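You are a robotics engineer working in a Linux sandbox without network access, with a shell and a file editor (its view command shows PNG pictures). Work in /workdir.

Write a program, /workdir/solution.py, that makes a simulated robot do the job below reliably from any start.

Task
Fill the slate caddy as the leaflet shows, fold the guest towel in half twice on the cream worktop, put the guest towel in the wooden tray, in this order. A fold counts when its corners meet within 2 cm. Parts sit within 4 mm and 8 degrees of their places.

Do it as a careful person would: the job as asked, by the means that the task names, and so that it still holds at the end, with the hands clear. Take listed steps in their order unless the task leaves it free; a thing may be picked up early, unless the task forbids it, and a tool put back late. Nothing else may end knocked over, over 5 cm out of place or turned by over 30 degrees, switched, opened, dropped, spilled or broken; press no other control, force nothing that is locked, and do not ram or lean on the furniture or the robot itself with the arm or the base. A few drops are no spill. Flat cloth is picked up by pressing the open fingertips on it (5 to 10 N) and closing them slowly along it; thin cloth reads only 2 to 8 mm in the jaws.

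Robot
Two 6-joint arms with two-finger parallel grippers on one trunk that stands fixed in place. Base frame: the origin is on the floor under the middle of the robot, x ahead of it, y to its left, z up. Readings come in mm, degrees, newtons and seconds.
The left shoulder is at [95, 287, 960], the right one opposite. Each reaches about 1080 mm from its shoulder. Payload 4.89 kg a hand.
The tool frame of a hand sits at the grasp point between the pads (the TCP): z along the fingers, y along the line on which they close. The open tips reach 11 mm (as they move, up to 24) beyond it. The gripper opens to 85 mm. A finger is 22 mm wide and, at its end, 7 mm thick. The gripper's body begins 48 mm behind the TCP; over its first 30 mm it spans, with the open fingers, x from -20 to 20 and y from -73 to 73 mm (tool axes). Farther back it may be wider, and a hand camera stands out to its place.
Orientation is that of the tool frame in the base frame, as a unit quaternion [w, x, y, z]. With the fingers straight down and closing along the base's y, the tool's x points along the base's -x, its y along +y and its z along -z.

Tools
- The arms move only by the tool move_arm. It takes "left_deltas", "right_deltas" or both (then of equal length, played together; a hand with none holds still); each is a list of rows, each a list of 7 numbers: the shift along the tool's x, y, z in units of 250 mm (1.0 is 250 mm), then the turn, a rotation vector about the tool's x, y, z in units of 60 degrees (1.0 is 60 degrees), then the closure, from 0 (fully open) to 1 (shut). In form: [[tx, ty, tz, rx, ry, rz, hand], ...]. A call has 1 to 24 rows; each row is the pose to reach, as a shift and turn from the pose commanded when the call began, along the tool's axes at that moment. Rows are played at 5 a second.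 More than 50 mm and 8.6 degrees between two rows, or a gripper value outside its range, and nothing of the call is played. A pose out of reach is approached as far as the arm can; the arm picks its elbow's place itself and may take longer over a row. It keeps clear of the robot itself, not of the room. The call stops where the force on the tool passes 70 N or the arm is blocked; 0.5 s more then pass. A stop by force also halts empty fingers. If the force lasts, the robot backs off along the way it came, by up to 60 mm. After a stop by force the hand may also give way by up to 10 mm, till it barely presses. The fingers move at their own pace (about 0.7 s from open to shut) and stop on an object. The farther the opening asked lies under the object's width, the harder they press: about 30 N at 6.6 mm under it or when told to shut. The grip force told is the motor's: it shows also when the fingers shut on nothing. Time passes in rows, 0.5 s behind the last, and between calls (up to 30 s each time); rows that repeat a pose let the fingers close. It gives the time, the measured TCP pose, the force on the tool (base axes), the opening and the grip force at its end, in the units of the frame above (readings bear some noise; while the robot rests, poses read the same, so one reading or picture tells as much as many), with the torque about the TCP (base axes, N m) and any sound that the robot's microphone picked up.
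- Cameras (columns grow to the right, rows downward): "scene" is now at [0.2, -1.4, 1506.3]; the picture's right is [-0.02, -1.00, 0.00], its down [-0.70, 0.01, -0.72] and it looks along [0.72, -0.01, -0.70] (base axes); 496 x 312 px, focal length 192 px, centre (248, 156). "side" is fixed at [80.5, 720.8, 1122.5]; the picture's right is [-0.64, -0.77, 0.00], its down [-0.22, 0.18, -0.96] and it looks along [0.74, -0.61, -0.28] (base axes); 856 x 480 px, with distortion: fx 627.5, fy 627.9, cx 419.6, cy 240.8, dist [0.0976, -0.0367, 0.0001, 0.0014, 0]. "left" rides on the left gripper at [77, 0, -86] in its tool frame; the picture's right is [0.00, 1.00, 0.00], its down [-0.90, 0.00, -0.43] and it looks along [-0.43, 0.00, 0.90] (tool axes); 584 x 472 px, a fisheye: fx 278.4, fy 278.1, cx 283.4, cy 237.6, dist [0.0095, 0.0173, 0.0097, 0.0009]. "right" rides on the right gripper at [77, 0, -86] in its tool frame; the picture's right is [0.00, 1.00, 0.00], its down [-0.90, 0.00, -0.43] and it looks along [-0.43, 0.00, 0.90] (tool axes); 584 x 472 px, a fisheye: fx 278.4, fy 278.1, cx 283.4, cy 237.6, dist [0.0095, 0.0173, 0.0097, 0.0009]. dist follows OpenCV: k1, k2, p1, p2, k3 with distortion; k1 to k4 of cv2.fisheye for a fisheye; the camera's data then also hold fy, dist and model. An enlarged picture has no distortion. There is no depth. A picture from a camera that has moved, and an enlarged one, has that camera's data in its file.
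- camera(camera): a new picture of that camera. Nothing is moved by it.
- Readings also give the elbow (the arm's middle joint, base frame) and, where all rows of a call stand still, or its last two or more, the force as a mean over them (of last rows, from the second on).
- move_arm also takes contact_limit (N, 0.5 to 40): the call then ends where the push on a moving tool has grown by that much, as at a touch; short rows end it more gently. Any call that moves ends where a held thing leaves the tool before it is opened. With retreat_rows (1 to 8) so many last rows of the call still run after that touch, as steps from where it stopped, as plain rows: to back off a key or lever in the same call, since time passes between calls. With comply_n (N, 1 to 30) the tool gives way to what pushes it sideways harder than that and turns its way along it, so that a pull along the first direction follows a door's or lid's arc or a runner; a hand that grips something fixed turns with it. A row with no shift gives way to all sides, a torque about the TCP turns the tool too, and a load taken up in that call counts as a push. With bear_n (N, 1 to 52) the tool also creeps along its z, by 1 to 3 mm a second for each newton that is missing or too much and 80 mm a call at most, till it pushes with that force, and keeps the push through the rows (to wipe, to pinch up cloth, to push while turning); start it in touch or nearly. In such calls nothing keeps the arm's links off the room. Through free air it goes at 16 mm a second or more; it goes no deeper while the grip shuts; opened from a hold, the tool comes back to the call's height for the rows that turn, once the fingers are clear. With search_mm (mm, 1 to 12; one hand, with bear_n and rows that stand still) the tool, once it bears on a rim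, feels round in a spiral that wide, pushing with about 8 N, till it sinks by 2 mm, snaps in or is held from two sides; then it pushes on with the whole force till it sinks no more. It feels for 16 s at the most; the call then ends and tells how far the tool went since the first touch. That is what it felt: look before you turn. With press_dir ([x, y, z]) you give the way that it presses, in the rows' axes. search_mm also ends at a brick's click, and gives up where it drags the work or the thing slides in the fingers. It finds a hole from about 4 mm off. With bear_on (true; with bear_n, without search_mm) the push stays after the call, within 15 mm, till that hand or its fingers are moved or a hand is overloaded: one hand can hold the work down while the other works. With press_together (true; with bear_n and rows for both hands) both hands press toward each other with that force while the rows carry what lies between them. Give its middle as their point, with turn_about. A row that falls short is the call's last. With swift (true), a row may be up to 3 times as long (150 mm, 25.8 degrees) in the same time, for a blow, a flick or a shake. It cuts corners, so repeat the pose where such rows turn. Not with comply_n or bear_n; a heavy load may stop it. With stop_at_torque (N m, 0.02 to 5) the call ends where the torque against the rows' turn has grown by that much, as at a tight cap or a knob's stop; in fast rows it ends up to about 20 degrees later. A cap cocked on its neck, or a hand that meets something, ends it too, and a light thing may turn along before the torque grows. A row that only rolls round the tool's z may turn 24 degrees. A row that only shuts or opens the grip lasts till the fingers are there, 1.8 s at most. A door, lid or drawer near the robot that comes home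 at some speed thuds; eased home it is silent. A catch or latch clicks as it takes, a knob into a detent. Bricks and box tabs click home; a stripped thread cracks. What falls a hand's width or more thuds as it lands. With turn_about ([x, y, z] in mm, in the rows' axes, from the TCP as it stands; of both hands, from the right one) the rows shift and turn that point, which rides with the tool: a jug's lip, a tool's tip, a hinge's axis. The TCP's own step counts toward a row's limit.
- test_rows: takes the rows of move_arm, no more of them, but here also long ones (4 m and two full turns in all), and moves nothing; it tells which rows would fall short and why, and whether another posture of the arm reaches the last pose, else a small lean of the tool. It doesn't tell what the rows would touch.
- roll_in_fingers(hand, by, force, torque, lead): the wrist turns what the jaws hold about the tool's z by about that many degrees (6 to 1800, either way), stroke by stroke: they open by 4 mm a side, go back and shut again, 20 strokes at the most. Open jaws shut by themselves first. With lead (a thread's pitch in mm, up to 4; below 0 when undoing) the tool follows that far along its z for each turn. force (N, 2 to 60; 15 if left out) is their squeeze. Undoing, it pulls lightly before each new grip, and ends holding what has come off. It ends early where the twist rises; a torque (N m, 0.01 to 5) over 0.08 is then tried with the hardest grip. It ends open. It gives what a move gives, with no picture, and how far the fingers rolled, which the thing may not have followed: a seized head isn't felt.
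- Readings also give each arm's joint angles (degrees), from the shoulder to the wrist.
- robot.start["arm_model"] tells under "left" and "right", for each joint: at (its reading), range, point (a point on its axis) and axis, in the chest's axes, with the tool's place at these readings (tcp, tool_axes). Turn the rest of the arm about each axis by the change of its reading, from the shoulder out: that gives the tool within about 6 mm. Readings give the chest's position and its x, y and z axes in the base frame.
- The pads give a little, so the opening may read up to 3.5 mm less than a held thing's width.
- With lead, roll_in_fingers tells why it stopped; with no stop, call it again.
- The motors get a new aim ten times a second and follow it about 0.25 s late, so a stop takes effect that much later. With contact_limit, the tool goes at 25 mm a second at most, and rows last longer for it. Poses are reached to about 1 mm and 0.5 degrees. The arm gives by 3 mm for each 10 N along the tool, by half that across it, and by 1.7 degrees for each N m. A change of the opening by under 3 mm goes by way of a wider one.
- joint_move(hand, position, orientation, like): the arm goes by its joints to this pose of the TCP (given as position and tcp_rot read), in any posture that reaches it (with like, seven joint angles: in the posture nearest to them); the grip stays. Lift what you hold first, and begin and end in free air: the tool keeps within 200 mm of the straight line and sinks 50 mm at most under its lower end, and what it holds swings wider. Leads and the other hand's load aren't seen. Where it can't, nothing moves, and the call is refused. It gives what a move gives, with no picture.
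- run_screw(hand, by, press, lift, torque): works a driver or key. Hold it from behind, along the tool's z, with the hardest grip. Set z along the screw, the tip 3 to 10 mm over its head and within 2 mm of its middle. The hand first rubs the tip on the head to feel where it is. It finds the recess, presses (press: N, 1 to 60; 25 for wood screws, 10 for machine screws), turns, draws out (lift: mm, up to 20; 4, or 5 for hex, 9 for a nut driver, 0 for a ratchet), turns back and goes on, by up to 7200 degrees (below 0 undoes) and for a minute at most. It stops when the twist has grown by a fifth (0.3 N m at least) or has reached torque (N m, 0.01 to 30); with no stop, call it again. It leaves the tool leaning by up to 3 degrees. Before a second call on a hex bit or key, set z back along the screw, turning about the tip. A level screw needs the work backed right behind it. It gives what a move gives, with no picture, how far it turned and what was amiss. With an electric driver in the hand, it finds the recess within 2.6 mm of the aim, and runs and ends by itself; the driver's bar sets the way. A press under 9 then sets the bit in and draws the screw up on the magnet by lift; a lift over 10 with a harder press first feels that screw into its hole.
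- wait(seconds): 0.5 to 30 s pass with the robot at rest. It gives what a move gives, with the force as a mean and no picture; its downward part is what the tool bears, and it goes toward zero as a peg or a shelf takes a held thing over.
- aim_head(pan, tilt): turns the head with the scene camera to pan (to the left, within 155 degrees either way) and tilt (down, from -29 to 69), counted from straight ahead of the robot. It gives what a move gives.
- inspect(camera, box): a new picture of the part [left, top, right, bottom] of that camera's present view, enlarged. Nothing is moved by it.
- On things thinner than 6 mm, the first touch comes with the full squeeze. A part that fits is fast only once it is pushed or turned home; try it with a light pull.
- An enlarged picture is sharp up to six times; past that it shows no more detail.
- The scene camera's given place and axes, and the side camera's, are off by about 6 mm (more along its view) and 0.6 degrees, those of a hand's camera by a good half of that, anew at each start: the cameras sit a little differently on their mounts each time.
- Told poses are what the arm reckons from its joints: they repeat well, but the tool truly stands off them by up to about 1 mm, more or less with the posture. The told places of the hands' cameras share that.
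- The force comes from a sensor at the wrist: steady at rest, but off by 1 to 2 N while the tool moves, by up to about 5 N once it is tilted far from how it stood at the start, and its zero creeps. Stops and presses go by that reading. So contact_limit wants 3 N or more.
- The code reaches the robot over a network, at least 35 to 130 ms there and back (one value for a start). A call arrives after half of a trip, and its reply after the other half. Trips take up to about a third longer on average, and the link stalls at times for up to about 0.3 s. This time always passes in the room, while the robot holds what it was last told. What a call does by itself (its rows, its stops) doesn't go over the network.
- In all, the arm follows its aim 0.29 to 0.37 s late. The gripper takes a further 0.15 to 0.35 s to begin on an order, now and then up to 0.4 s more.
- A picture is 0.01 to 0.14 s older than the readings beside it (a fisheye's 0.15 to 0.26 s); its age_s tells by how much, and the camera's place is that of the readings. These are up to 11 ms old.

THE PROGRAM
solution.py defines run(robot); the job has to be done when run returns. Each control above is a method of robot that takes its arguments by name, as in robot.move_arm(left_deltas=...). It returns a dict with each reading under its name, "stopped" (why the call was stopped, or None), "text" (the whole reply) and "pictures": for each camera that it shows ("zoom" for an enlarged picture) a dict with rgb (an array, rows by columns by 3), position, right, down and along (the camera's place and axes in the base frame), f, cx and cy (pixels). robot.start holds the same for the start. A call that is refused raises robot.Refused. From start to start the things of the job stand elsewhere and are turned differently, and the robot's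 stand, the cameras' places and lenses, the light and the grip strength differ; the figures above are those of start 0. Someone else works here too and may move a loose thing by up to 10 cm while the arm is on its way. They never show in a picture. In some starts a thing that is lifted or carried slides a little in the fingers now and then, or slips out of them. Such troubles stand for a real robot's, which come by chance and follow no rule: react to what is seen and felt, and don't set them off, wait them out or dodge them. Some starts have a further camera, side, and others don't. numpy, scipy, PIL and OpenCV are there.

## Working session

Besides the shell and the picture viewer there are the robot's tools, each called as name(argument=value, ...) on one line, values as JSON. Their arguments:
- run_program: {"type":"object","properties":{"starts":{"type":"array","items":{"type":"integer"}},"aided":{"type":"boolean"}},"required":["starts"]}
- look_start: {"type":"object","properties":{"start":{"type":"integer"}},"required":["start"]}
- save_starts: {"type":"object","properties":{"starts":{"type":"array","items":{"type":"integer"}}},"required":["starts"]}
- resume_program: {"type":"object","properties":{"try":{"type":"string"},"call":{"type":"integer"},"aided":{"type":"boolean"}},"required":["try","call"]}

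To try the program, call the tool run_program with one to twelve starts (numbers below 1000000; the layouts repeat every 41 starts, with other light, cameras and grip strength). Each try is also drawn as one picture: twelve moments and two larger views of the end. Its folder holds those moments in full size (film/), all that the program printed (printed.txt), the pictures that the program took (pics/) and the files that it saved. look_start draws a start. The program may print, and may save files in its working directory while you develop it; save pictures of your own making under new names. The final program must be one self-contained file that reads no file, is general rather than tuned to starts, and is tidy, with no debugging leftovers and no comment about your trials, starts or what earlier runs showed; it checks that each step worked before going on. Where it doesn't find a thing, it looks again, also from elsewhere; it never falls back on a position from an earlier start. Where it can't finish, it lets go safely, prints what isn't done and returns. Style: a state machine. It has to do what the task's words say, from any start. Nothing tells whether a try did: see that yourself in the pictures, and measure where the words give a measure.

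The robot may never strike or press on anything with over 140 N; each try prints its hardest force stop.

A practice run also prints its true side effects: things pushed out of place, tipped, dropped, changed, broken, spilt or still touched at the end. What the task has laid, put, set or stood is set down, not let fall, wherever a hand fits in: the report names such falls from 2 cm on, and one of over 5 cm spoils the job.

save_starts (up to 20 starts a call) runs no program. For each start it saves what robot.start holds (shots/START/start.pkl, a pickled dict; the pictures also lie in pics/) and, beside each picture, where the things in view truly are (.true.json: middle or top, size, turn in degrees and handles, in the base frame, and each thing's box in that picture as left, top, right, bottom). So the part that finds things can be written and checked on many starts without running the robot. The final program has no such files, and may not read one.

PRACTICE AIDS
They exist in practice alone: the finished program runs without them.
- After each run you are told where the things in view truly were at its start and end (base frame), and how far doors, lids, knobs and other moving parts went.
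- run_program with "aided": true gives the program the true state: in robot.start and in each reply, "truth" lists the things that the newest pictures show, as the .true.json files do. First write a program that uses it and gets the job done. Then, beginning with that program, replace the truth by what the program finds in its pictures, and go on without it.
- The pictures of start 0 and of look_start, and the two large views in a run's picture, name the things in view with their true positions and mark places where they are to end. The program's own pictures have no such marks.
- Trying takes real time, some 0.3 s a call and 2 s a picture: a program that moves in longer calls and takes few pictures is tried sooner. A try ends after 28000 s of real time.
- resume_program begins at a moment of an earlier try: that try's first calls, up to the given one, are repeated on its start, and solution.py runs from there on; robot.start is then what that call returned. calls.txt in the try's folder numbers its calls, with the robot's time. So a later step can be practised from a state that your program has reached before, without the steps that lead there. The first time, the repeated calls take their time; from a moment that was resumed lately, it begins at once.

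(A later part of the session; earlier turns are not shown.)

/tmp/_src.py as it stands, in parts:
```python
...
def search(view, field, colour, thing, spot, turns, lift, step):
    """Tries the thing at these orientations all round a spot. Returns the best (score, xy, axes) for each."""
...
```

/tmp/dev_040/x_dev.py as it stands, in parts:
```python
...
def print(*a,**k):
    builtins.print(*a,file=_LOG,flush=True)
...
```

```bash
cd /workdir; grep -v "track caddy\|via spot\|^  File\|^    \|^$" runs/042_start5/log.txt | grep -v " part .* e\[[-0-9. ]*\]\( y[-0-9.]*\)\?$" | cut -c1-140 | sed -n '14,120p'
```

```text
[25 38s] hover 0.93 e[-0.19 -0.14 0.50] y-0.9
[28 44s] closed 29.6 [0.00 0.00 0.40] off [0.09 0.24 0.40] e[-0.19 -0.14 -0.50] y0.1
[29 45s] STATE carry_part
[30 48s] STATE insert_part
[31 48s]  in hand [-0.37 -0.04 -0.20 -0.00] 0.91 2.63 err e[-0.23 -0.40 -0.10] y-0.2
[31 48s]  caddy 0.99 moved 0.11 e[-0.63 -0.76 0.00] y0.0
[33 50s]  in hand [-0.02 -0.08 0.18 0.00] 0.99 2.78 err e[-0.47 0.06 0.68] y-0.2
[33 50s]  caddy 0.98 moved 0.70 e[-0.49 -0.07 0.00] y0.2
[35 53s] down [0.38 0.93 0.48] [0.30 0.20 1.00] e[-0.07 0.05 -0.02] y-0.6
[35 53s] STATE release_part
[39 57s]  caddy 1.00 moved 0.63 e[-0.23 -0.65 0.00] y0.2
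[39 57s]  seated? dental kit [0.04 0.22 -0.22 -0.56 0.08] 0.84 0.81 0.86 e[0.01 -0.53 0.28] y0.2
[39 57s] STATE choose_part
[39 57s] STATE pick_part
[39 57s] plan soap grip lean [0.00 0.00] yaw -53.6
[41 60s] hover 0.90 e[0.11 -0.10 0.00] y2.6
[44 66s] closed 46.6 [0.40 -0.30 0.20] off [0.09 0.10 -0.20] e[0.11 -0.10 0.00] y2.6
[45 68s] STATE carry_part
[46 71s] STATE insert_part
[47 71s]  in hand [0.51 0.08 0.01 -0.00] 0.84 2.33 err e[-0.08 0.17 -0.29] y3.0
[47 71s]  caddy 0.99 moved 0.52 e[-0.69 -0.41 0.00] y0.2
[49 73s]  in hand [-0.21 0.05 0.02 0.00] 0.89 2.49 err e[-0.21 0.15 -0.26] y2.5 TILT1
[49 73s]  caddy 0.99 moved 0.05 e[-0.72 -0.37 0.00] y0.2
[51 76s] down [-0.06 0.31 19.2] [0.50 -0.10 1.00] e[0.42 0.01 -0.77] y1.0 TILT2
[52 76s]  in hand [-0.08 -0.00 0.00 0.00] 0.91 2.64 err e[0.35 0.01 -0.30] y1.0 TILT2
[52 76s]  caddy 0.96 moved 0.36 e[-1.06 -0.46 0.00] y0.2
[56 97s] down [3.61 2.09 11.7] [-0.10 0.70 -0.20] e[1.57 -0.07 -2.30] y-0.5 TILT11
[57 97s]  in hand [-0.79 -0.02 -14.3 0.00] 0.98 2.75 err e[0.80 -0.09 -16.6] y-0.5 TILT11
[57 97s]  caddy 0.93 moved 3.65 e[-0.33 0.16 0.00] y0.2
[60 101s] down [0.56 0.39 1.62] [1.20 0.10 0.80] e[0.31 0.79 -16.4] y-0.6 TILT12
[60 101s] STATE release_part
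[64 105s]  caddy 0.91 moved 0.23 e[-0.11 0.13 0.00] y0.2
[64 105s]  seated? soap [-0.10 -0.18 -0.81 0.72 -0.37] 0.74 0.77 0.96 e[-20.3 0.92 -2.82] y2.2 TILT90
[64 105s] STATE choose_part
[64 105s] STATE pick_part
[64 105s] plan shower gel grip lean [0.00 0.00] yaw 15.0
[66 108s] hover 0.95 e[-1.04 -0.09 0.00]
[69 114s] closed 27.8 [0.30 0.10 -0.20] off [0.34 0.39 0.20] e[-1.04 -0.09 -1.00]
[70 115s] STATE carry_part
[74 121s] DROPPED shower gel 4 5 [764.0 307.0 754.0] tilt 90 in caddy [52.9 -87.5 14.0]
[74 121s] STATE recover_part
[75 122s] RECOVER 70.3 e[33.0 136.9 26.0] TILT90
[76 123s] STATE take_stock
[80 128s]  part shower gel 0.84 e[1.22 0.02 -0.80] TILT90 lying
[80 128s] STATE choose_part
[80 128s] STATE inspect_part
[84 148s] inspect 0.90 e[0.11 -0.11 -0.80] TILT90 lying tilt 90.0 z 753.7
[84 148s] STATE pick_part
[84 148s] plan shower gel grip lean [14.3 -20.5] yaw -55.1
[86 155s] hover 0.92 e[-0.31 -0.11 -0.80] TILT90 lying
[89 160s] closed 27.8 [-0.50 -0.60 1.10] off [0.05 0.07 -0.60] e[-0.31 -0.11 -0.80] TILT90 lying
[90 162s] STATE carry_part
[90 162s] STATE set_part_down
[92 168s]  in hand [1.29 0.08 0.06 -0.00] 0.90 2.52 err e[0.21 0.85 -0.77] TILT1
[95 171s] set down [0.08 -0.17 -0.12] e[0.47 0.85 -0.12]
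[98 175s] STATE take_stock
[103 182s] STATE choose_part
[103 182s] STATE pick_part
[103 182s] plan shower gel grip lean [0.00 0.00] yaw 7.11
[105 187s] hover 0.91 e[-0.70 -0.11 0.00]
[108 193s] closed 28.1 [0.00 -0.20 0.00] off [-0.60 -0.19 -0.20] e[-0.70 -0.11 0.00]
[109 195s] STATE carry_part
[110 197s] STATE insert_part
[111 197s]  in hand [0.82 0.03 0.37 0.00] 0.95 2.55 err e[-0.80 0.02 -0.33] TILT1
[111 197s]  caddy 0.74 moved 0.05 e[-0.31 0.12 0.00] y0.1
[113 199s]  in hand [1.18 0.03 0.11 0.00] 0.93 2.36 err e[-0.15 0.56 -0.49] TILT1
[113 199s]  caddy 0.82 moved 0.20 e[-0.22 -0.06 0.00] y0.1
[115 202s] down [0.48 0.21 20.9] [0.30 -0.50 0.60] e[-0.70 0.49 -24.1] TILT1
[116 202s]  in hand [-1.70 -0.05 -0.00 0.00] 0.38 1.14 err e[-2.40 0.56 -25.3] TILT1
[117 203s] STATE set_part_down
[119 207s]  in hand [0.23 0.04 -0.09 -0.00] 0.43 1.08 err e[-2.12 -0.40 -24.8] TILT1
[122 211s] set down [0.13 -0.30 -9.69] e[-1.71 -1.24 -24.7] TILT1
[125 215s] STATE take_stock
[129 219s] STATE choose_part
[129 219s] STATE pick_part
[129 219s] plan shower gel grip lean [0.00 0.00] yaw 26.6
[131 224s] hover 0.94 e[-0.91 0.09 0.00]
[134 230s] closed 27.8 [-0.40 0.00 2.50] off [0.21 0.21 0.80] e[-0.91 -0.91 0.00]
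[135 231s] STATE carry_part
[136 235s] STATE insert_part
[137 235s]  in hand [-0.38 0.04 -0.18 0.00] 0.92 2.50 err e[-1.01 0.41 0.12]
[137 235s]  caddy 0.74 moved 0.16 e[-0.14 0.19 0.00] y0.1
[139 237s]  in hand [1.24 -0.01 0.11 0.00] 0.95 2.41 err e[0.62 0.06 0.04] TILT1
[139 237s]  caddy 0.80 moved 0.29 e[-0.06 -0.08 0.00] y0.1
[141 240s] down [0.15 -0.75 20.4] [0.70 -0.40 0.60] e[-0.77 -0.26 -24.6] TILT2
[142 240s]  in hand [-0.86 -0.04 -0.00 -0.00] 0.47 1.29 err e[-1.63 -0.24 -25.3] TILT2
[143 240s] STATE set_part_down
[145 245s]  in hand [-0.19 -0.03 0.05 0.00] 0.42 1.09 err e[-2.47 -0.96 -24.6] TILT2
[148 248s] set down [0.34 -0.00 -10.2] e[-2.37 -0.16 -24.2] TILT2
[151 252s] STATE take_stock
[155 257s]  part shower gel 0.89 e[-0.38 -1.57 -0.80] TILT90 lying
[155 257s] STATE choose_part
[155 257s] STATE pick_part
[155 257s] plan shower gel grip lean [43.6 11.0] yaw 14.1
[157 263s] hover 0.89 e[-1.02 -0.01 -0.80] TILT90 lying
[160 268s] closed 28.1 [0.60 1.00 0.80] off [0.40 0.04 0.00] e[-1.02 -0.01 -0.80] TILT90 lying
[161 270s] STATE carry_part
[161 270s] STATE set_part_down
[163 274s]  in hand [0.82 -0.13 -0.17 0.00] 0.98 2.51 err e[0.81 0.66 -0.72]
[166 278s] set down [0.33 0.39 -0.03] e[0.61 0.39 -1.03]
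[169 282s] STATE take_stock
[173 286s] STATE choose_part
[173 286s] STATE pick_part
[173 286s] plan shower gel grip lean [0.00 0.00] yaw 27.7
[175 290s] hover 0.93 e[-0.06 -0.08 0.00]
[178 296s] closed 27.8 [0.00 0.20 0.00] off [-0.24 -0.12 -0.30] e[-0.06 -0.08 -1.00]
[179 298s] STATE carry_part
```

```bash
cd /workdir; cat /tmp/sw.py; for r in 040 041 042; do for d in runs/${r}_start*; do awk -v D=${d#runs/} '/ plan /{p=$4" "$5} / down \[/&&!/set down/{split($0,a,"down "); n++; gsub(/[\[\]]/,"",a[2]); split(a[2],b," "); if(b[3]>7) print D,p,a[2]} END{print D,"descents",n}' $d/log.txt; done; done | cut -c1-130
```

```text
import re,glob,collections,numpy as np
D=collections.defaultdict(list)
for f in sorted(glob.glob('/workdir/runs/0[34][0-9]_*/log.txt')):
    part=None; acc=0; seq=[]
    for l in open(f):
        m=re.search(r'plan (dental kit|soap|shower gel|lotion|conditioner|shampoo)',l)
        if m: part=m.group(1); acc=0
        m=re.search(r'in hand \[(\S+) (\S+) (\S+) (\S+)\]',l)
        if m: acc+=float(m.group(4))
        if '] down [' in l and part:
            t=re.search(r'TILT(\d+)',l); h=float(re.search(r'down \[\S+ \S+ (\S+)\]',l).group(1))
            D[part if part in('soap','dental kit') else 'bottle'].append((acc,int(t.group(1)) if t else 0,h))
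for k,v in D.items():
    v=np.array(v); print(k,len(v),'swing sd',v[:,0].std().round(2),'mean',v[:,0].mean().round(2),'tilts',np.bincount(v[:,1].astype(int)),'on rim',(v[:,2]>7).sum())
    print('  ',[(round(a,1),int(t),int(h)) for a,t,h in v.tolist() if abs(a)>1.6 or t>1 or h>7])
040_start15 descents 5
040_start19 shampoo 0.02 661 21 784 630 23 743 632 -253 743 666 -253 783 open 0.52 top 784.0
040_start19 shampoo 0.02 573 26 741 576 28 736 581 31 766 581 22 764 open 0.26 top 786.0
040_start19 descents 8
040_start24 shampoo 2.51 680 -32 783 647 -28 743 644 -305 743 676 -305 784 open 0.52 top 785.0
040_start24 shampoo 2.51 576 -21 748 576 -19 739 582 -13 768 582 -23 766 open 0.26 top 785.0
040_start24 descents 8
040_start27 shampoo 0.01 676 -30 784 648 -27 743 651 -304 743 684 -306 784 open 0.52 top 784.0
040_start27 shampoo 0.01 573 -26 739 579 -21 735 584 -26 765 583 -29 764 open 0.27 top 784.0
040_start27 descents 8
040_start29 soap 0.44 0.41 -0.58 19.4 -0.50 -1.40 0.70 e-0.54 0.72 0.40 y1.0 TILT3
040_start29 shampoo 1.25 642 -297 743 675 -298 784 683 -24 783 648 -22 744 open 0.50 top 784.0
040_start29 shampoo 1.25 584 -19 766 581 -26 765 578 -24 743 577 -23 737 open 0.26 top 783.0
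040_start29 descents 9
040_start30 soap 0.19 0.67 0.98 21.0 0.50 -0.50 1.30 e-1.13 1.33 -0.00 y0.2 TILT3
040_start30 shampoo 1.25 658 -31 784 625 -27 743 621 -302 743 654 -303 780 open 0.51 top 784.0
040_start30 shampoo 1.25 576 -24 743 578 -21 737 583 -19 766 582 -28 764 open 0.26 top 787.0
040_start30 shampoo 1.25 636 -300 743 666 -297 788 667 -24 786 636 -24 744 open 0.51 top 788.0
040_start30 shampoo 1.25 583 -17 767 577 -30 765 574 -23 743 577 -25 738 open 0.26 top 786.0
040_start30 descents 11
040_start32 shampoo 0.00 671 -19 784 636 -18 743 629 -294 743 660 -294 779 open 0.52 top 784.0
040_start32 shampoo 0.00 580 -21 744 579 -21 738 587 -13 767 583 -26 765 open 0.26 top 781.0
040_start32 descents 8
040_start35 dental kit -0.15 0.39 18.5 0.20 -0.50 1.20 e1.87 -0.43 -2.03 y-0.1 TILT1
040_start35 descents 6
040_start36 dental kit -0.16 -0.03 18.0 -0.30 0.30 1.60 e-0.23 -2.83 -2.46 y-0.4 TILT2
040_start36 soap 0.57 -0.14 -0.11 19.4 0.30 0.50 1.40 e-0.03 -0.18 0.40 y-0.2 TILT3
040_start36 descents 4
040_start38 shampoo 0.00 687 -31 785 656 -30 743 653 -306 743 686 -305 786 open 0.52 top 787.0
040_start38 shampoo 0.00 575 -25 743 579 -24 737 586 -15 766 584 -26 764 open 0.26 top 780.0
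040_start38 descents 8
040_start39 dental kit 0.83 -0.47 21.0 0.10 0.00 0.80 e-0.08 -0.62 1.50 y-0.1
040_start39 shampoo 2.51 661 -28 785 629 -25 743 626 -301 743 657 -300 783 open 0.50 top 785.0
040_start39 shampoo 2.51 576 -21 744 578 -20 737 585 -20 766 582 -28 764 open 0.26 top 785.0
040_start39 descents 9
040_start7 dental kit 0.08 -0.13 19.0 0.10 1.50 0.60 e0.45 0.37 -1.48 y-0.6 TILT1
040_start7 shampoo 1.25 660 124 785 628 125 743 626 -151 743 658 -147 781 open 0.50 top 785.0
040_start7 shampoo 1.25 574 124 745 576 124 737 579 135 767 578 121 765 open 0.25 top 785.0
040_start7 descents 9
041_start0 descents 
041_start13 soap grip 0.12 0.36 24.6 1.10 0.30 1.00 e-1.84 0.02 4.57 y0.3
041_start13 soap grip 3.27 3.00 15.5 -0.50 1.00 5.30 e5.64 -0.34 -2.51 y0.3 TILT12
041_start13 descents 4
041_start16 descents 
041_start2 descents 1
041_start20 descents 2
041_start26 descents 6
041_start5 soap grip 0.35 -0.18 19.5 -0.20 -0.30 1.40 e-1.05 0.56 0.51 y0.1 TILT4
041_start5 soap grip 2.30 0.29 19.2 2.10 5.90 7.40 e-1.57 -0.17 0.20 y-0.5 TILT6
041_start5 soap grip -0.60 -3.02 19.1 0.90 0.70 6.90 e-1.32 0.78 0.11 y0.4 TILT7
041_start5 soap grip -0.15 0.27 19.4 -0.50 0.00 1.50 e-1.04 0.08 0.40 y1.1 TILT3
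041_start5 soap grip -2.55 2.14 17.9 -2.90 -6.20 6.80 e-1.47 0.29 -0.10 y0.3 TILT7
041_start5 descents 7
041_start9 soap grip -0.44 -0.26 19.4 0.20 1.00 0.90 e-1.13 -0.76 0.40 y0.7 TILT4
041_start9 soap grip 0.15 -1.52 19.6 0.10 1.30 5.90 e-1.92 -1.07 0.60 y0.2 TILT4
041_start9 soap grip 0.15 -0.85 19.6 -2.50 -1.60 8.70 e-1.70 -1.40 0.60 y0.3 TILT4
041_start9 soap grip -0.16 -0.09 19.1 0.80 1.00 0.10 e-0.24 -0.59 0.10 y-0.1 TILT3
041_start9 descents 10
042_start0 descents 4
042_start13 descents 3
042_start16 descents 6
042_start17 dental kit -0.29 -0.43 19.3 0.00 -0.20 -0.10 e0.24 0.24 -0.23 y0.3
042_start17 descents 5
042_start2 soap grip -0.26 -0.11 19.5 0.60 -0.10 0.60 e0.75 0.24 -0.49 y1.1 TILT1
042_start2 descents 7
042_start20 dental kit -1.35 -0.47 20.6 -0.30 0.40 1.10 e-0.70 0.86 0.05 y0.4 TILT1
042_start20 soap grip -0.31 -0.42 18.3 0.00 0.90 1.90 e0.92 0.19 -1.65 y-0.4 TILT179
042_start20 descents 8
042_start36 descents 
042_start5 soap grip -0.06 0.31 19.2 0.50 -0.10 1.00 e0.42 0.01 -0.77 y1.0 TILT2
042_start5 soap grip 3.61 2.09 11.7 -0.10 0.70 -0.20 e1.57 -0.07 -2.30 y-0.5 TILT11
042_start5 shower gel 0.48 0.21 20.9 0.30 -0.50 0.60 e-0.70 0.49 -24.1 TILT1
042_start5 shower gel 0.15 -0.75 20.4 0.70 -0.40 0.60 e-0.77 -0.26 -24.6 TILT2
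042_start5 shower gel -0.50 -0.68 21.3 0.10 0.10 -0.50 e-1.47 0.81 -23.7 TILT1
042_start5 shower gel 0.93 0.27 20.6 0.50 0.40 3.10 e-1.40 -0.21 -24.4 TILT1
042_start5 descents 8
```

```bash
cd /workdir; cat dev/c_shapes.py dev/d_find.py
```

```text
# ----------------------------------------------------------------------------
# Shapes, and fitting them to the edges in pictures
# ----------------------------------------------------------------------------

def stroke(a, b, spacing=2.5):
    """Points along a straight edge, each followed by the edge's direction."""
    a, b = np.array(a, float), np.array(b, float)
    count = int(np.clip(dist(a, b) / spacing, 2, 40))
    points = a + (b - a) * np.linspace(0, 1, count + 2)[1:-1, None]
    return np.hstack([points, np.tile(unit(b - a), (count, 1))])


def ring(middle, radius, first=0.0, last=360.0, spacing=3.0):
    """Points along a level arc, each followed by the arc's direction."""
    count = max(2, int(np.radians(last - first) * radius / spacing))
    c, s = heading(first + (last - first) * (np.arange(count) + 0.5) / count)
    return np.column_stack([middle[0] + radius * c, middle[1] + radius * s, np.full(count, middle[2]), -s, c, 0 * c])


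def box_edges(size, eye, rounding=0.0, creases=False):
    """The outline of a box with rounded edges that stands on the origin and, with creases, the edges within it."""
    half, middle = size / 2 - rounding, UP * size[2] / 2
    strokes = []
    for k in range(3):
        i, j = (k + 1) % 3, (k + 2) % 3
        for side_i, side_j in ((-1, -1), (-1, 1), (1, -1), (1, 1)):
            faces = sum(side * (eye - middle)[axis] > half[axis] for side, axis in ((side_i, i), (side_j, j)))
            if faces == 1 or (faces == 2 and creases):
                ends, out = np.zeros((2, 3)), np.zeros(3)
                out[i], out[j] = side_i, side_j
                ends[:] = out * half
                ends[:, k] = -half[k], half[k]
                if faces == 1:
                    sideways = np.cross(ends[1] - ends[0], ends[0] + middle - eye)
                    out = sideways * np.sign(sideways @ out)
                strokes.append(stroke(*(ends + middle + rounding * unit(out))))
    return np.vstack(strokes)


class Thing:
    """A box-like thing. p is the middle of its foot, and the columns of R are its own axes.

    One that is upset may lie on something else or lean against it.
    """

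    def __init__(self, name, size, rounding=0.0):
        self.name, self.size, self.rounding = name, np.array(size, float), rounding
        self.p, self.R = None, np.eye(3)
        self.upset = False

    def world(self, points):
        return np.asarray(points) @ self.R.T + self.p

    def own(self, points):
        return (np.asarray(points) - self.p) @ self.R

    @property
    def middle(self):
        return self.world([0, 0, self.size[2] / 2])

    @property
    def large(self):
        return self.size.max() > 150

    @property
    def standing(self):
        return self.R[2, 2] > 0.9

    @property
    def half_thickness(self):
        """How far its upper side is over its axis when it lies."""
        return np.abs(self.R[2, :2]) @ self.size[:2] / 2

    def stances(self):
        """The ways in which it can rest on the table, as its axes."""
        on_side = turn([0, 90, 0])
        return [np.eye(3), on_side, on_side @ spin(90)]

    def foot_at_rest(self, xy, R, lift=0.0):
        return at(xy, TABLE_Z + lift + np.abs(R[2]) @ self.size / 2) - R[:, 2] * self.size[2] / 2

    def rest(self, xy, R, lift=0.0):
        """Puts it on the table, or so far above, with these axes and its middle over xy."""
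        self.p, self.R = self.foot_at_rest(xy, R, lift), R

    def room(self, points):
        """How far these points are outside it."""
        beyond = np.abs(self.own(points) - UP * self.size[2] / 2) - self.size / 2
        return np.linalg.norm(np.maximum(beyond, 0), axis=-1) + np.minimum(beyond.max(axis=-1), 0)

    def hides(self, eye, points):
        """Whether it stands between the eye and each point."""
        half = self.size / 2 + 1.5
        start = self.own(eye) - UP * self.size[2] / 2
        way = self.own(points) - self.own(eye) + 1e-9
        a, b = (-half - start) / way, (half - start) / way
        enter, leave = np.minimum(a, b).max(axis=-1), np.maximum(a, b).min(axis=-1)
        return (enter < leave) & (enter < 1) & (leave > 0)

    def edges(self, eye):
        """The edges that show from this eye, all in its own axes; from close by, only the outline is sharp."""
        return box_edges(self.size, eye, self.rounding, creases=dist(eye, UP * self.size[2] / 2) > 160)

    def inside(self):
        """Points that show its colour from all sides, in its own axes."""
        return self.size * np.mgrid[-0.3:0.31:0.6, -0.3:0.31:0.3, 0.3:0.71:0.2].reshape(3, -1).T

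    def find_top(self, view):
        """Of a box that has fallen over, takes the end with the print on it as the top."""
        eye = self.own(view.origin) - UP * self.size[2] / 2
        face = self.size * np.mgrid[1:2, -0.38:0.39:0.02, 0.14:0.87:0.01][:, 0].T * (np.sign(eye[0]) / 2, 1, 1)
        light = np.log(view.sample(view.project(self.world(face))).sum(axis=2) + 12)
        ink = np.abs(light - cv2.GaussianBlur(light, (0, 0), 4)).mean(axis=1)
        self.standing or note('   ink',ink[:26].mean()*100,ink[-26:].mean()*100,unit(eye)[0]) #dev
        if not self.standing and abs(unit(eye)[0]) > 0.3 and ink[:26].mean() > 1.3 * ink[-26:].mean():
            self.p, self.R = self.world(UP * self.size[2]), self.R @ turn([180, 0, 0])


class Bottle(Thing):
    RADIUS, FOOT_RADIUS, CAP_RADIUS = 13.7, 13.0, 9.3
    LABEL, SHOULDER, CAP_FOOT = (25.3, 51.6), 61.0, 68.0

    def __init__(self, name):
        super().__init__(name, (2 * self.RADIUS, 2 * self.RADIUS, 81.0))

    @property
    def half_thickness(self):
        return self.RADIUS

    def stances(self):
        return super().stances()[:2]

    def find_top(self, view):
        """A bottle's shape tells its top."""

    def room(self, points):
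        own = self.own(points)
        beyond = np.stack([np.linalg.norm(own[..., :2], axis=-1) - self.RADIUS,
                           np.abs(own[..., 2] - self.size[2] / 2) - self.size[2] / 2], axis=-1)
        return np.linalg.norm(np.maximum(beyond, 0), axis=-1) + np.minimum(beyond.max(axis=-1), 0)

    def hides(self, eye, points):
        start = self.own(eye)
        way = self.own(points) - start + 1e-9
        square = np.sum(way[..., :2] ** 2, axis=-1)
        nearest = -(way[..., :2] @ start[:2]) / square
        hit = False
        for radius, top in ((self.RADIUS + 1.5, self.CAP_FOOT - 2), (self.CAP_RADIUS + 1.5, self.size[2] + 1.5)):
            chord = np.sqrt(np.maximum(nearest ** 2 - (start[:2] @ start[:2] - radius ** 2) / square, 0))
            a, b = -start[2] / way[..., 2], (top - start[2]) / way[..., 2]
            enter, leave = np.maximum(nearest - chord, np.minimum(a, b)), np.minimum(nearest + chord, np.maximum(a, b))
            hit = hit | ((enter < leave) & (enter < 1) & (leave > 0))
        return hit

    def edges(self, eye):
        facing, top = bearing(eye), self.size[2]
        half = np.degrees(np.arccos(min(1.0, self.RADIUS / np.linalg.norm(eye[:2]))))
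        steep = np.degrees(np.arctan2(eye[2] - self.SHOULDER, np.linalg.norm(eye[:2])))
        parts = [ring((0, 0, top), self.CAP_RADIUS)] if steep > 0 else []
        if eye[2] < 0:
            parts.append(ring((0, 0, 0.5), self.FOOT_RADIUS, facing + half, facing + 360 - half))
        if steep > 83:
            return np.vstack(parts + [ring((0, 0, self.SHOULDER), self.RADIUS)])
        parts += [ring((0, 0, z), radius, facing - half, facing + half) for z, radius in
                  ((0.5, self.FOOT_RADIUS), (self.LABEL[0], self.RADIUS), (self.LABEL[1], self.RADIUS),
                   (self.CAP_FOOT, self.CAP_RADIUS))]
        for sign in (-1, 1):
            side = heading(facing + sign * half) * self.RADIUS
            parts += [stroke(at(side, low), at(side, high)) for low, high in
                      ((2, self.LABEL[0]), (self.LABEL[1], self.SHOULDER))]
            if steep > 55:
                parts.append(ring((0, 0, self.SHOULDER), self.RADIUS, *sorted(facing + sign * np.array([half, 125]))))
        return np.vstack(parts)

    def inside(self):
        if self.standing:
            return ring((0, 0, 60.0), 12.0, spacing=6.0)[:, :3]
        return np.array([at(11.0 * unit(self.R[2, :2]), z) for z in range(2, 12)])


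class Caddy(Thing):
    """Its x runs from the round holes to the slots."""

    HOLES, HOLE_RADIUS = (22.0, -22.0, -66.0, -110.0), 14.6
    SLOTS = ((111.0, 19.5, 31.5), (65.0, 25.5, 47.5))
    FLOOR = 6.0

    def __init__(self):
        super().__init__("caddy", (270.0, 60.0, 26.0))
        self.load = []

    def stances(self):
        return [np.eye(3)]

    def seat(self, index):
        """Where the foot of a part belongs, counted from the slots, in its own axes."""
        return np.array([([x for x, _, _ in self.SLOTS] + list(self.HOLES))[index], 0, self.FLOOR])

    def fill(self, seats):
        """Notes the parts that ride in it, given by their seats."""
        self.load = [copy(part) for part in seats.values()]
        for index, part in zip(seats, self.load):
            part.p, part.R = self.seat(index), np.eye(3)

    def edges(self, eye):
        top = self.size[2]
        parts = [box_edges(self.size, eye)] + [ring((x, 0, top), self.HOLE_RADIUS) for x in self.HOLES]
        for x, thick, wide in self.SLOTS:
            corners = [(x + a * thick / 2, b * wide / 2, top) for a, b in ((-1, -1), (1, -1), (1, 1), (-1, 1))]
            parts += [stroke(corners[k - 1], corners[k]) for k in range(4)]
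        edges = np.vstack(parts)
        for part in self.load:
            edges = edges[~part.hides(eye, edges[:, :3])]
        return edges

    def inside(self):
        return np.mgrid[-120:121:30, -26:27:52, 24:25].reshape(3, -1).T


class Tray(Thing):
    FLOOR = 6.0

    def __init__(self):
        super().__init__("tray", (270.0, 190.0, 22.0))

    def stances(self):
        return [np.eye(3)]

    def edges(self, eye):
        rim, foot = box_edges(self.size, eye, 3.0), box_edges(self.size, eye, 5.5)
        return np.vstack([rim[rim[:, 2] > 15], foot[foot[:, 2] < 6]])


class Leaflet(Thing):
    """A sheet that leans back, with a dark strip that shows the filled caddy from above."""

    STRIP, RINGS = ((-9.0, 30.0), (-193.0, 71.0)), (-116.0, -86.0, -56.0, -26.0)

    def __init__(self):
        super().__init__("leaflet", (193.0, 420.0, 265.0))

    def on_sheet(self, y, height):
        back, up = heading(62.0)
        return np.stack(np.broadcast_arrays(height * back - self.size[0] / 2, y, height * up), axis=-1)

    def stances(self):
        return [np.eye(3)]

    def room(self, points):
        return np.maximum(super().room(points), (self.own(points) - self.on_sheet(0, 0)) @ turn([0, -62, 0])[:, 2])

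    def edges(self, eye):
        parts = []
        for (left, low), (right, high) in (self.STRIP, ((210.0, 5.0), (-210.0, 305.0))):
            corners = self.on_sheet(np.array([left, right, right, left]), np.array([low, low, high, high]))
            parts += [stroke(corners[k - 1], corners[k]) for k in range(4)]
        return np.vstack(parts)

    def inside(self):
        return self.on_sheet(np.array([-15.0, -71.0, -131.0, -187.0])[:, None], np.array([36.0, 65.0])).reshape(-1, 3)


class Worktop(Thing):
    """Only its front edge is measured."""

    def __init__(self):
        super().__init__("worktop", (700.0, 1400.0, 30.0))

    @property
    def front(self):
        return self.p[0] - self.size[0] / 2

    def put_front(self, x):
        self.p = np.array([x + self.size[0] / 2, 0.0, TABLE_Z - self.size[2]])

    def edges(self, eye):
        x, z = -self.size[0] / 2, self.size[2]
        return np.vstack([stroke((x, y, z), (x, y + 250, z)) for y in (-500, -250, 0, 250)])


class Limbs:
    """An arm as something that hides things."""

    def __init__(self, hand, pose):
        self.p, self.radii = limbs(hand, pose) or (np.zeros((0, 3)), np.zeros(0))

    def hides(self, eye, points):
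        balls, ways = self.p - eye, points - eye
        lengths = np.linalg.norm(ways, axis=1, keepdims=True)
        depths = np.clip(ways / lengths @ balls.T, 0, lengths)
        misses = np.sum(balls ** 2, axis=1) - 2 * depths * (ways / lengths @ balls.T) + depths ** 2
        return np.any((misses < self.radii ** 2) & (np.linalg.norm(balls, axis=1) > self.radii + 15), axis=1)


def normals(view, points, directions):
    """The normals of these edges in the picture, and how little each is foreshortened."""
    along = view.project(points + 0.5 * directions) - view.project(points - 0.5 * directions)
    lengths = np.linalg.norm(along, axis=1) + 1e-9
    return along[:, ::-1] * (-1, 1) / lengths[:, None], lengths / lengths.max()


def doubled(vectors):
    x, y = vectors.T
    return np.column_stack([x * x - y * y, 2 * x * y])


def hidden(view, points, thing, others):
    """Which of these points of the thing lie behind something else."""
    screens = [other for other in [*others, *view.screens] if other is not thing and other.p is not None]
    return np.any([np.zeros(len(points), bool)] + [screen.hides(view.origin, points) for screen in screens], axis=0)


class Match:
    """The picture's edges that lie within reach (pixels) of a thing's edges."""

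    def __init__(self, view, thing, reach, others=()):
        self.view, self.thing = view, thing
        edges = thing.edges(thing.own(view.origin))
        points = thing.world(edges[:, :3])
        pixels = view.project(points)
        open_to_view = view.shows(pixels) & ~hidden(view, points, thing, others)
        self.normals, self.lengths = normals(view, points, edges[:, 3:] @ thing.R.T)
        self.share_in_view = self.lengths[open_to_view].sum() / self.lengths.sum()
        self.points, pixels, self.normals, self.lengths = (
            values[open_to_view] for values in (edges[:, :3], pixels, self.normals, self.lengths))
        steps = np.arange(-reach - 1.5, reach + 1.51, 0.5)
        sideways = self.normals[:, None, ::-1] * (1, -1)
        profiles = sum(view.sample(pixels[:, None] + steps[:, None] * self.normals[:, None] + k * sideways)
                       for k in (-1.5, 0, 1.5)) / 3
        slopes = np.linalg.norm(profiles[:, 4:] - profiles[:, :-4], axis=2) / (np.linalg.norm(profiles[:, 2:-2], axis=2).mean(axis=1, keepdims=True) + 30)
        peaks = (slopes[:, 1:-1] >= slopes[:, :-2]) & (slopes[:, 1:-1] >= slopes[:, 2:])
        steps = steps[3:-3]
        best = np.argmax(peaks * np.sqrt(slopes[:, 1:-1]) * np.exp(-0.5 * (steps / reach) ** 2), axis=1)
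        rows = np.arange(len(best))
        before, peak, after = (slopes[rows, best + k] for k in range(3))
        offsets = steps[best] + 0.25 * (before - after) / np.minimum(before - 2 * peak + after, -1e-6)
        self.weights = self.lengths * peaks[rows, best] * np.clip((peak - 0.015) / 0.06, 0, 1)
        self.targets = pixels + np.where(self.weights > 0, offsets, 0)[:, None] * self.normals

    def misfit(self):
        return np.sum((self.view.project(self.thing.world(self.points)) - self.targets) * self.normals, axis=1)

    def snugness(self):
        """The share of the edges in view that lie on the picture's to a fraction of a pixel."""
        return float(self.weights @ np.exp(-self.misfit() ** 2) / max(self.lengths.sum(), 10.0))

    def support(self):
        """The share of the edges in view that the picture bears out."""
        seen = self.view.sample(self.view.project(self.thing.world(self.points)), self.view.edge_field)
        borne_out = np.clip(np.sum(seen * doubled(self.normals), axis=1) / 0.5, -0.3, 1.0)
        return float(borne_out @ self.lengths / max(self.lengths.sum(), 10.0))


def fit(pairs, place, spread, reaches=(4.0, 2.5, 1.5, 1.5), others=()):
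    """Finds the numbers x for which place(x) lays the things of the (view, thing) pairs on their edges.

    spread tells how large each number is expected to be. Returns x and the matches.
    """
    spread = np.asarray(spread, float)
    x = np.zeros(len(spread))

    def misfit(values):
        place(values)
        return np.concatenate([match.misfit() for match in matches])

    for reach in reaches:
        place(x)
        matches = [Match(view, thing, reach, others) for view, thing in pairs]
        strength = np.concatenate([match.weights for match in matches])
        now = misfit(x)
        slopes = np.column_stack([(misfit(x + 0.01 * step) - now) / 0.01 for step in np.diag(spread)])
        change = np.zeros(len(x))
        for tolerance in reach * np.array([1.0, 0.7, 0.5, 0.35, 0.3, 0.3]):
            weights = strength / (1 + ((now + slopes @ change) / tolerance) ** 2) ** 2
            change = -np.linalg.solve((slopes.T * weights) @ slopes + np.eye(len(x)),
                                      (slopes.T * weights) @ now + x / spread)
        x = x + change * spread
    place(x)
    return x, matches


def refit(pairs, place, spread, others=()):
    """Like fit, for things that have moved little if at all: keeps the snuggest of a near and a far search."""
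    best = (-1.0, None, None)
    for reaches in ((2.5, 1.5, 1.5), (6.0, 4.0, 2.5, 1.5, 1.5), (13.0, 9.0, 6.0, 3.0, 2.0, 1.5)):
        x, matches = fit(pairs, place, spread, reaches, others)
        snugness = np.mean([match.snugness() for match in matches])
        if snugness > best[0] + 0.01:
            best = (snugness, x, matches)
    place(best[1])
    return best[1:]


def slider(thing):
    """A function that slides the thing from where it is now by (x, y, turn); three more numbers lift and tilt it."""
    middle, R = thing.middle, thing.R

    def slide(values):
        x, y, yaw, z, *tilt = np.r_[values, 0, 0, 0][:6]
        thing.R = turn([*tilt, 0]) @ spin(yaw) @ R
        thing.p = middle + (x, y, z) - thing.R[:, 2] * thing.size[2] / 2

    return slide


# ----------------------------------------------------------------------------
# Finding things
# ----------------------------------------------------------------------------

SURE, LIKELY = 0.78, 0.6

# The tilts, and the heights over the worktop, from which a part that may have fallen onto something is sought.
PERCHES = ((0, 26), (0, 8), (25, 5), (-25, 5))


def grown(mask, pixels):
    disc = cv2.getStructuringElement(cv2.MORPH_ELLIPSE, (2 * abs(pixels) + 1,) * 2)
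    return (cv2.dilate if pixels > 0 else cv2.erode)(mask.astype(np.uint8), disc) > 0


def patches(mask, join=2):
    """The pixels (column, row) of each patch in a mask, the largest first."""
    labels, count = ndimage.label(grown(mask, join))
    sizes = np.bincount(labels[mask], minlength=count + 1)
    return [np.argwhere((labels == k) & mask)[:, ::-1] for k in np.argsort(-sizes)[:12] if k and sizes[k]]


def covered(view, things, margin=3):
    """The pixels within the outlines of these things."""
    mask = np.zeros(view.rgb.shape[:2], np.uint8)
    for thing in things:
        outline = view.project(thing.world(thing.edges(thing.own(view.origin))[:, :3]))
        cv2.fillConvexPoly(mask, cv2.convexHull(np.clip(outline, -2000, 4000).astype(np.int32)), 1)
    return grown(mask, margin)


def hints(view, thing, others):
    """Patches of pixels that hint at the thing's place: its colour or, for the soap, corners on the bare worktop."""
    known = [other for other in others if other is not thing and other.p is not None]
    colour = view.coloured(thing.name) & view.work_area
    if thing.name != "soap":
        colour &= ~covered(view, [other for other in known if TINTS[other.name] == TINTS[thing.name]])
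        return patches(grown(grown(colour, -1), 1), join=3 if thing.large else 5)[:8]
    on_caddy = covered(view, [other for other in known if isinstance(other, Caddy)], -3) & thing.upset
    field = view.edge_field * (grown(grown(colour, 1), -3) & ~covered(view, known))[..., None]
    strength = np.linalg.norm(field, axis=2, keepdims=True)
    radius = 14 / view.grain(view.on_level(view.middle, TABLE_Z + 40))
    corners = (cv2.GaussianBlur(strength ** 2, (0, 0), radius)
               - np.linalg.norm(cv2.GaussianBlur(field * strength, (0, 0), radius), axis=2))
    peaks = np.argwhere((corners == ndimage.maximum_filter(corners, int(3 * radius))) & (corners > 0.01))
    peaks = sorted(peaks, key=lambda peak: -corners[tuple(peak)])[:8]
    return patches(grown(colour & on_caddy, -2))[:2] + [peak[None, ::-1] for peak in peaks]


def search(view, field, colour, thing, spot, turns, lift, step):
    """Tries the thing at these orientations all round a spot. Returns the best (score, xy, axes) for each."""
    shifts = np.mgrid[-42:43:step, -42:43:step, 0:1].reshape(3, -1).T[:, None]
    guesses = []
    for R in turns:
        thing.rest(spot, R)
        thing.rest(2 * spot - thing.world(thing.inside()).mean(axis=0)[:2], R, lift)
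        edges = thing.edges(thing.own(view.origin))
        edges = edges[::max(1, len(edges) // 50)]
        points = thing.world(edges[:, :3])
        ways, lengths = normals(view, points, edges[:, 3:] @ R.T)
        scores = np.sum(view.sample(view.project(points + shifts), field) * doubled(ways), axis=2) @ lengths
        filled = view.sample(view.project(thing.world(thing.inside()) + shifts), colour).mean(axis=1)
        scores *= np.minimum(filled + 0.2, 0.7) / (0.7 * lengths.sum())
        guesses.append((scores.max(), (thing.middle + shifts[scores.argmax(), 0])[:2], R))
    return sorted(guesses, key=lambda guess: -guess[0])


def likeness(view, thing, others):
    """How much of the thing's inside has its colour, counting what is in view and not under the towel."""
    points = thing.world(thing.inside())
    pixels = view.project(points)
    open_to_view = view.shows(pixels) & ~hidden(view, points, thing, others)
    open_to_view &= view.sample(pixels, view.coloured("towel").astype(np.float32)) < 0.5
    colour = view.sample(pixels[open_to_view], view.coloured(thing.name).astype(np.float32))
    return float((colour.sum() + 0.5) / (len(colour) + 1))


def follow(views, thing, others, fitter=refit, least=0.15, free=False):
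    """Fits the thing from where it is thought to be. Returns how well the views bear it out, up to 1.

    The mark is lowered where less than the share least of the thing is in view, or where it is sunk in another.
    A free thing may also rise and tilt.
    """
    twist = 1e-3 if isinstance(thing, Bottle) and thing.standing else 5.0
    spread = (5.0, 5.0, twist) + (5.0, 7.0, 7.0) * free
    _, matches = fitter([(view, thing) for view in views], slider(thing), spread, others=others)
    shares = np.array([match.share_in_view for match in matches])
    marks = [match.support() * min(1.0, 0.2 + likeness(match.view, thing, others) / 0.4) for match in matches]
    sunk = thing.upset and any(other.room(thing.middle) < 0 for other in others if other is not thing)
    return float(shares @ marks / max(shares.sum(), least)) * (0.5 if sunk else 1.0)


def orientations(thing, stance, spots):
    """The orientations to try; a large thing lies nearly along the spots of its colour."""
    if thing.large:
        _, sides, angle = cv2.minAreaRect(spots)
        angle += 90 * ((sides[1] > sides[0]) != (thing.size[1] > thing.size[0]))
        yaws = [angle + flip + off for flip in (0, 180) for off in np.arange(-6, 7, 1.5) if 100 < max(sides) < 500]
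    elif isinstance(thing, Bottle):
        yaws = [0.0] if stance[2, 2] > 0.99 else np.arange(0, 360, 8)
    else:
        yaws = np.arange(0, 180, 7.5)
    return [spin(yaw) @ stance for yaw in yaws]


def guesses(view, thing, others, way, stances):
    """Likely places (xy, axes, lift) of the thing, a few for each hint; its x points roughly along way, if given."""
    colour = view.coloured(thing.name).astype(np.float32)
    clues = hints(view, thing, others)
    if thing.p is not None and view.shows(view.project(thing.middle)):
        clues.insert(0, view.project(thing.world(thing.inside())))
    for pixels in clues:
        found = []
        for stance, lift in stances:
            thing.rest((0, 0), stance, lift)
            level = thing.world(thing.inside())[:, 2].mean()
            spots = view.on_level(pixels, level)[:, :2].astype(np.float32)
            spot = np.array(cv2.minAreaRect(spots)[0])
            grain = view.grain(at(spot, level))
            step = max(2.5, 1.5 * grain)
            field = cv2.GaussianBlur(view.edge_field, (0, 0), 0.3 * step / grain)
            turns = [R for R in orientations(thing, stance, spots) if way is None or R[:, 0] @ way > 0]
            best = search(view, field, colour, thing, spot, turns, lift, step)
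            found += [(xy, R, lift) for score, xy, R in best[:12 if thing.large else 4] if score > 0.15]
        yield found


def find(views, thing, others, way=None):
    """Seeks the thing all over the views and leaves it at the best place. Returns how sure that is, up to 1."""
    best, sure = (0.0, thing.p, thing.R), 0.0
    for view, free in product(views, (False, True)[:1 + thing.upset]):
        if free and sure > 0.88:
            continue
        _, thing.p, thing.R = best
        stances = [(turn([0, tilt, 0]) @ stance, lift)
                   for tilt, lift in (PERCHES if free else [(0, 0)]) for stance in thing.stances()]
        for places in islice(guesses(view, thing, others, way, stances), 4 if free else None):
            for place in places:
                thing.rest(*place)
                trust = follow(views, thing, others, fit, least=0.5, free=free)
                merit = trust * (1.0 if thing.standing or thing.upset else 0.85) - 0.06 * free
                if merit > best[0]:
                    best, sure = (merit, thing.p, thing.R), trust
            if sure > 0.85:
                break
    _, thing.p, thing.R = best
    return sure


def track(views, thing, others):
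    """Fits the thing where it was or, if it is not there, seeks it. Returns how sure its place is."""
    before = thing.p, thing.R
    best = (follow(views, thing, others, least=0.4) if thing.p is not None else 0.0, thing.p, thing.R)
    if best[0] < (0.93 if thing.large else SURE):
        thing.p, thing.R = before
        trust = find(views, thing, others, thing.R[:, 0] if thing.large and thing.p is not None else None)
        if trust > best[0] + 0.02:
            best = (trust, thing.p, thing.R)
    thing.p, thing.R = best[1:] if best[0] >= LIKELY else before
    return best[0]


def worktop_area(view):
    """The corners of the part of the worktop that is within the work area."""
    grid = np.mgrid[500:1000:2, WORK_AREA[0, 1]:WORK_AREA[1, 1]:2, TABLE_Z:TABLE_Z + 1][..., 0].transpose(1, 2, 0)
    pixels = view.project(grid)
    bare = view.shows(pixels) & (view.sample(pixels, view.coloured("worktop").astype(np.float32)) > 0.5)
    cells = patches(grown(grown(bare, -3), 3), join=0)
    if not cells or len(cells[0]) < 40000:
        raise Trouble("the worktop is not in view")
    x, y = grid[cells[0][:, 1], cells[0][:, 0], :2].T
    return np.array([[np.percentile(x, 1.5) - 5, y.min()], [WORK_AREA[1, 0], y.max()]])


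def mosaic(pictures):
    """Joins enlarged pictures that were taken from one place."""
    scale = np.array([pictures[0]["f"] / picture["f"] for picture in pictures])
    corners = -scale[:, None] * [(picture["cx"], picture["cy"]) for picture in pictures]
    sizes = scale[:, None] * [picture["rgb"].shape[1::-1] for picture in pictures]
    low = corners.min(axis=0)
    size = np.floor((corners + sizes).max(axis=0) - low).astype(int)
    rgb = np.zeros((size[1], size[0], 3), np.uint8)
    for picture, k, corner in zip(pictures, scale, corners):
        shift = corner - low + (k - 1) / 2
        cv2.warpAffine(picture["rgb"], np.array([[k, 0, shift[0]], [0, k, shift[1]]]), tuple(size), rgb,
                       cv2.INTER_NEAREST if k == 1 and not np.any(shift % 1) else cv2.INTER_LINEAR, cv2.BORDER_TRANSPARENT)
    return dict(pictures[0], rgb=rgb, cx=-low[0], cy=-low[1])


class Eyes:
    """Takes pictures as views."""

    def __init__(self, robot, arms):
        self.robot, self.arms = robot, arms
        self.cameras = {name: Camera() for name in ("scene", *HANDS)}
        self.wide, self.area = None, WORK_AREA

    def view(self, camera, picture):
        screens = [Limbs(hand, self.arms.measured(hand)) for hand in HANDS]
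        return View(self.cameras[camera], picture, screens, self.area)

    def hand(self, hand):
        return self.view(hand, self.robot.camera(camera=hand)["pictures"][hand])

    def aim_head(self, pan, tilt):
        self.robot.aim_head(pan=pan, tilt=tilt)
        self.wide = self.view("scene", self.robot.camera(camera="scene")["pictures"]["scene"])

    def enlarge(self, middle, width):
        size = self.wide.size * min(1.0, max(width / self.wide.size[0], 1 / 6))
        low = np.clip(middle - size / 2, 0, self.wide.size - size).astype(int)
        box = [*low.tolist(), *(low + size.astype(int)).tolist()]
        return self.robot.inspect(camera="scene", box=box)["pictures"]["zoom"]

    def zoom(self, p, width):
        """The head's view of a place, so many mm wide."""
        depth = (p - self.wide.origin) @ self.wide.axes[:, 2]
        return self.view("scene", self.enlarge(self.wide.project(p), width * self.wide.focal[0] / depth))

    def worktop(self):
        """The head's view of the whole work area."""
        width = 0.62 * self.wide.focal[0]
        right, left = (self.wide.project([700.0, y, TABLE_Z + 40]) for y in WORK_AREA[:, 1])
        row = self.wide.project([830.0, 0.0, TABLE_Z + 20])[1]
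        columns = np.linspace(left[0] + width / 2, right[0] - width / 2, int((right[0] - left[0]) / (width - 4)) + 1)
        return self.view("scene", mosaic([self.enlarge(np.array([column, row]), width) for column in columns]))
```

```bash
cd /workdir; cat dev/vv.py dev/tags.py; python3 - <<'E'
import re,glob,collections,numpy as np
D=collections.defaultdict(list)
for f in sorted(glob.glob('/workdir/runs/0[34][0-9]_*/log.txt')):
    part=None; first=False
    for l in open(f):
        m=re.search(r'plan (dental kit|soap|shower gel|lotion|conditioner|shampoo)',l)
        if m: part=m.group(1); first=True; hy=None
        m=re.search(r'hover .* y(\S+)$',l.strip())
        if m: hy=float(m.group(1))
        m=re.search(r'in hand .* y(\S+)',l)
        if m and first and hy is not None: D[part].append((hy,float(m.group(1)))); first=False
for k,v in D.items():
    v=np.array(v); print(k,len(v),v.std(0).round(2),v.mean(0).round(2)); print(np.sort(v[:,1]))
E
```

```text
# helpers to replay views saved by Spy.keep
import sys,time,os; sys.path.insert(0,'/workdir/dev')
from ld import *
_files=['a_base.py','b_view.py','c_shapes.py','d_find.py','f_grip.py','g_caddy.py']+sorted(os.path.basename(f) for f in glob.glob('/workdir/dev/[hi]_*.py'))
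NS=load(*_files); NS['note']=lambda *a:None
globals().update(NS)
def mkthing(n):
    return {'dental kit':lambda:Thing('dental kit',(18,30,85),0.5),'soap':lambda:Thing('soap',(24,46,60),1.5),'caddy':Caddy,'tray':Tray,'leaflet':Leaflet}.get(n,lambda:Bottle(n))()
def loadv(f):
    d=pickle.load(open(f,'rb')); v=View.__new__(View); vars(v).update(d['view']); c=Camera(); c.error=d['error']; c.white=d['white']; v.camera=c
    v.smooth=cv2.GaussianBlur(v.rgb.astype(np.float32),(0,0),0.7); v.screens=[]
    for p,r in d['screens']:
        L=Limbs.__new__(Limbs); L.p,L.radii=p,r; v.screens.append(L)
    T={}
    for n,(p,R) in d['things'].items():
        T[n]=mkthing(n); T[n].p,T[n].R=p,R
    return v,T,d
def draw(V,ths,k=2,others=None,col=(255,0,0)):
    im=cv2.resize(V.rgb,None,fx=k,fy=k,interpolation=cv2.INTER_CUBIC)
    for t in ths:
        if t.p is None: continue
        P=t.world(t.edges(t.own(V.origin))[:,:3]); H=hidden(V,P,t,others or [])
        for u,h in zip(V.project(P),H):
            if abs(u).max()<3000: cv2.circle(im,tuple(np.round(((u+0.5)*k-0.5)*16).astype(int)),12,(0,160,255) if h else col,-1,cv2.LINE_AA,4)
    return im
def dots(im,V,P,k=2,col=(255,0,0),r=3):
    for u in V.project(np.atleast_2d(P)):
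        if abs(u).max()<3000: cv2.circle(im,tuple(np.round(((u+0.5)*k-0.5)*16).astype(int)),int(16*r),col,-1,cv2.LINE_AA,4)
    return im
# tags.py run[,run..] tag[,tag..] cols width [crop]: montage of kept views
from vv import *
ims=[]; cols,w=int(sys.argv[3]),int(sys.argv[4]); crop=float(sys.argv[5]) if len(sys.argv)>5 else 1
for r in sys.argv[1].split(','):
  for dd in sorted(glob.glob(f'/workdir/runs/{r}')):
    for f in sorted(glob.glob(dd+'/v*.pkl')):
        d=pickle.load(open(f,'rb'))
        if d['tag'] in sys.argv[2].split(','):
            im=d['view']['rgb']; m=int(im.shape[1]*(1-crop)/2); im=im[:,m:im.shape[1]-m]
            im=cv2.resize(im,(w,int(w*312/496/crop)),interpolation=cv2.INTER_CUBIC); im=np.clip(im*(215/np.percentile(im,95)),0,255).astype(np.uint8)
            cv2.putText(im,dd.split('start')[-1]+' '+d['tag'],(3,14),0,0.5,(255,0,0),1,cv2.LINE_AA); ims.append(im)
ims+=[ims[0]*0]*(-len(ims)%cols)
cv2.imwrite('/workdir/out/m.png',np.vstack([np.hstack(ims[i:i+cols]) for i in range(0,len(ims),cols)])[...,::-1]); print(len(ims))
dental kit 8 [0.61 0.39] [-0.16  0.09]
[-0.6 -0.2 -0.2 -0.   0.2  0.4  0.5  0.6]
soap 7 [1.21 1.24] [0.41 0.67]
[-0.5 -0.2 -0.1  0.   0.4  2.1  3. ]
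```

```bash
cd /workdir; dev/py dev/tags.py '042_start5' 'insert soap,insert dental kit,seated soap,hover soap' 3 520; ls runs/042_start5 | head -50 | tr '\n' ' '
```

```text
6
calls.txt film film.png log.txt pics printed.txt snap_0000.pkl snap_0006.pkl snap_0018.pkl snap_0023.pkl snap_0029.pkl snap_0030.pkl snap_0035.pkl snap_0039.pkl snap_0045.pkl snap_0046.pkl snap_0060.pkl snap_0064.pkl snap_0070.pkl snap_0074.pkl snap_0076.pkl snap_0080.pkl snap_0084.pkl snap_0090.pkl snap_0098.pkl snap_0103.pkl snap_0109.pkl snap_0110.pkl snap_0117.pkl snap_0125.pkl snap_0129.pkl snap_0135.pkl snap_0136.pkl snap_0143.pkl snap_0151.pkl snap_0155.pkl snap_0161.pkl snap_0169.pkl snap_0173.pkl snap_0179.pkl snap_0180.pkl snap_0187.pkl snap_0191.pkl snap_0192.pkl snap_0195.pkl snap_0199.pkl snap_0200.pkl snap_0203.pkl snap_0211.pkl snap_0215.pkl 
```

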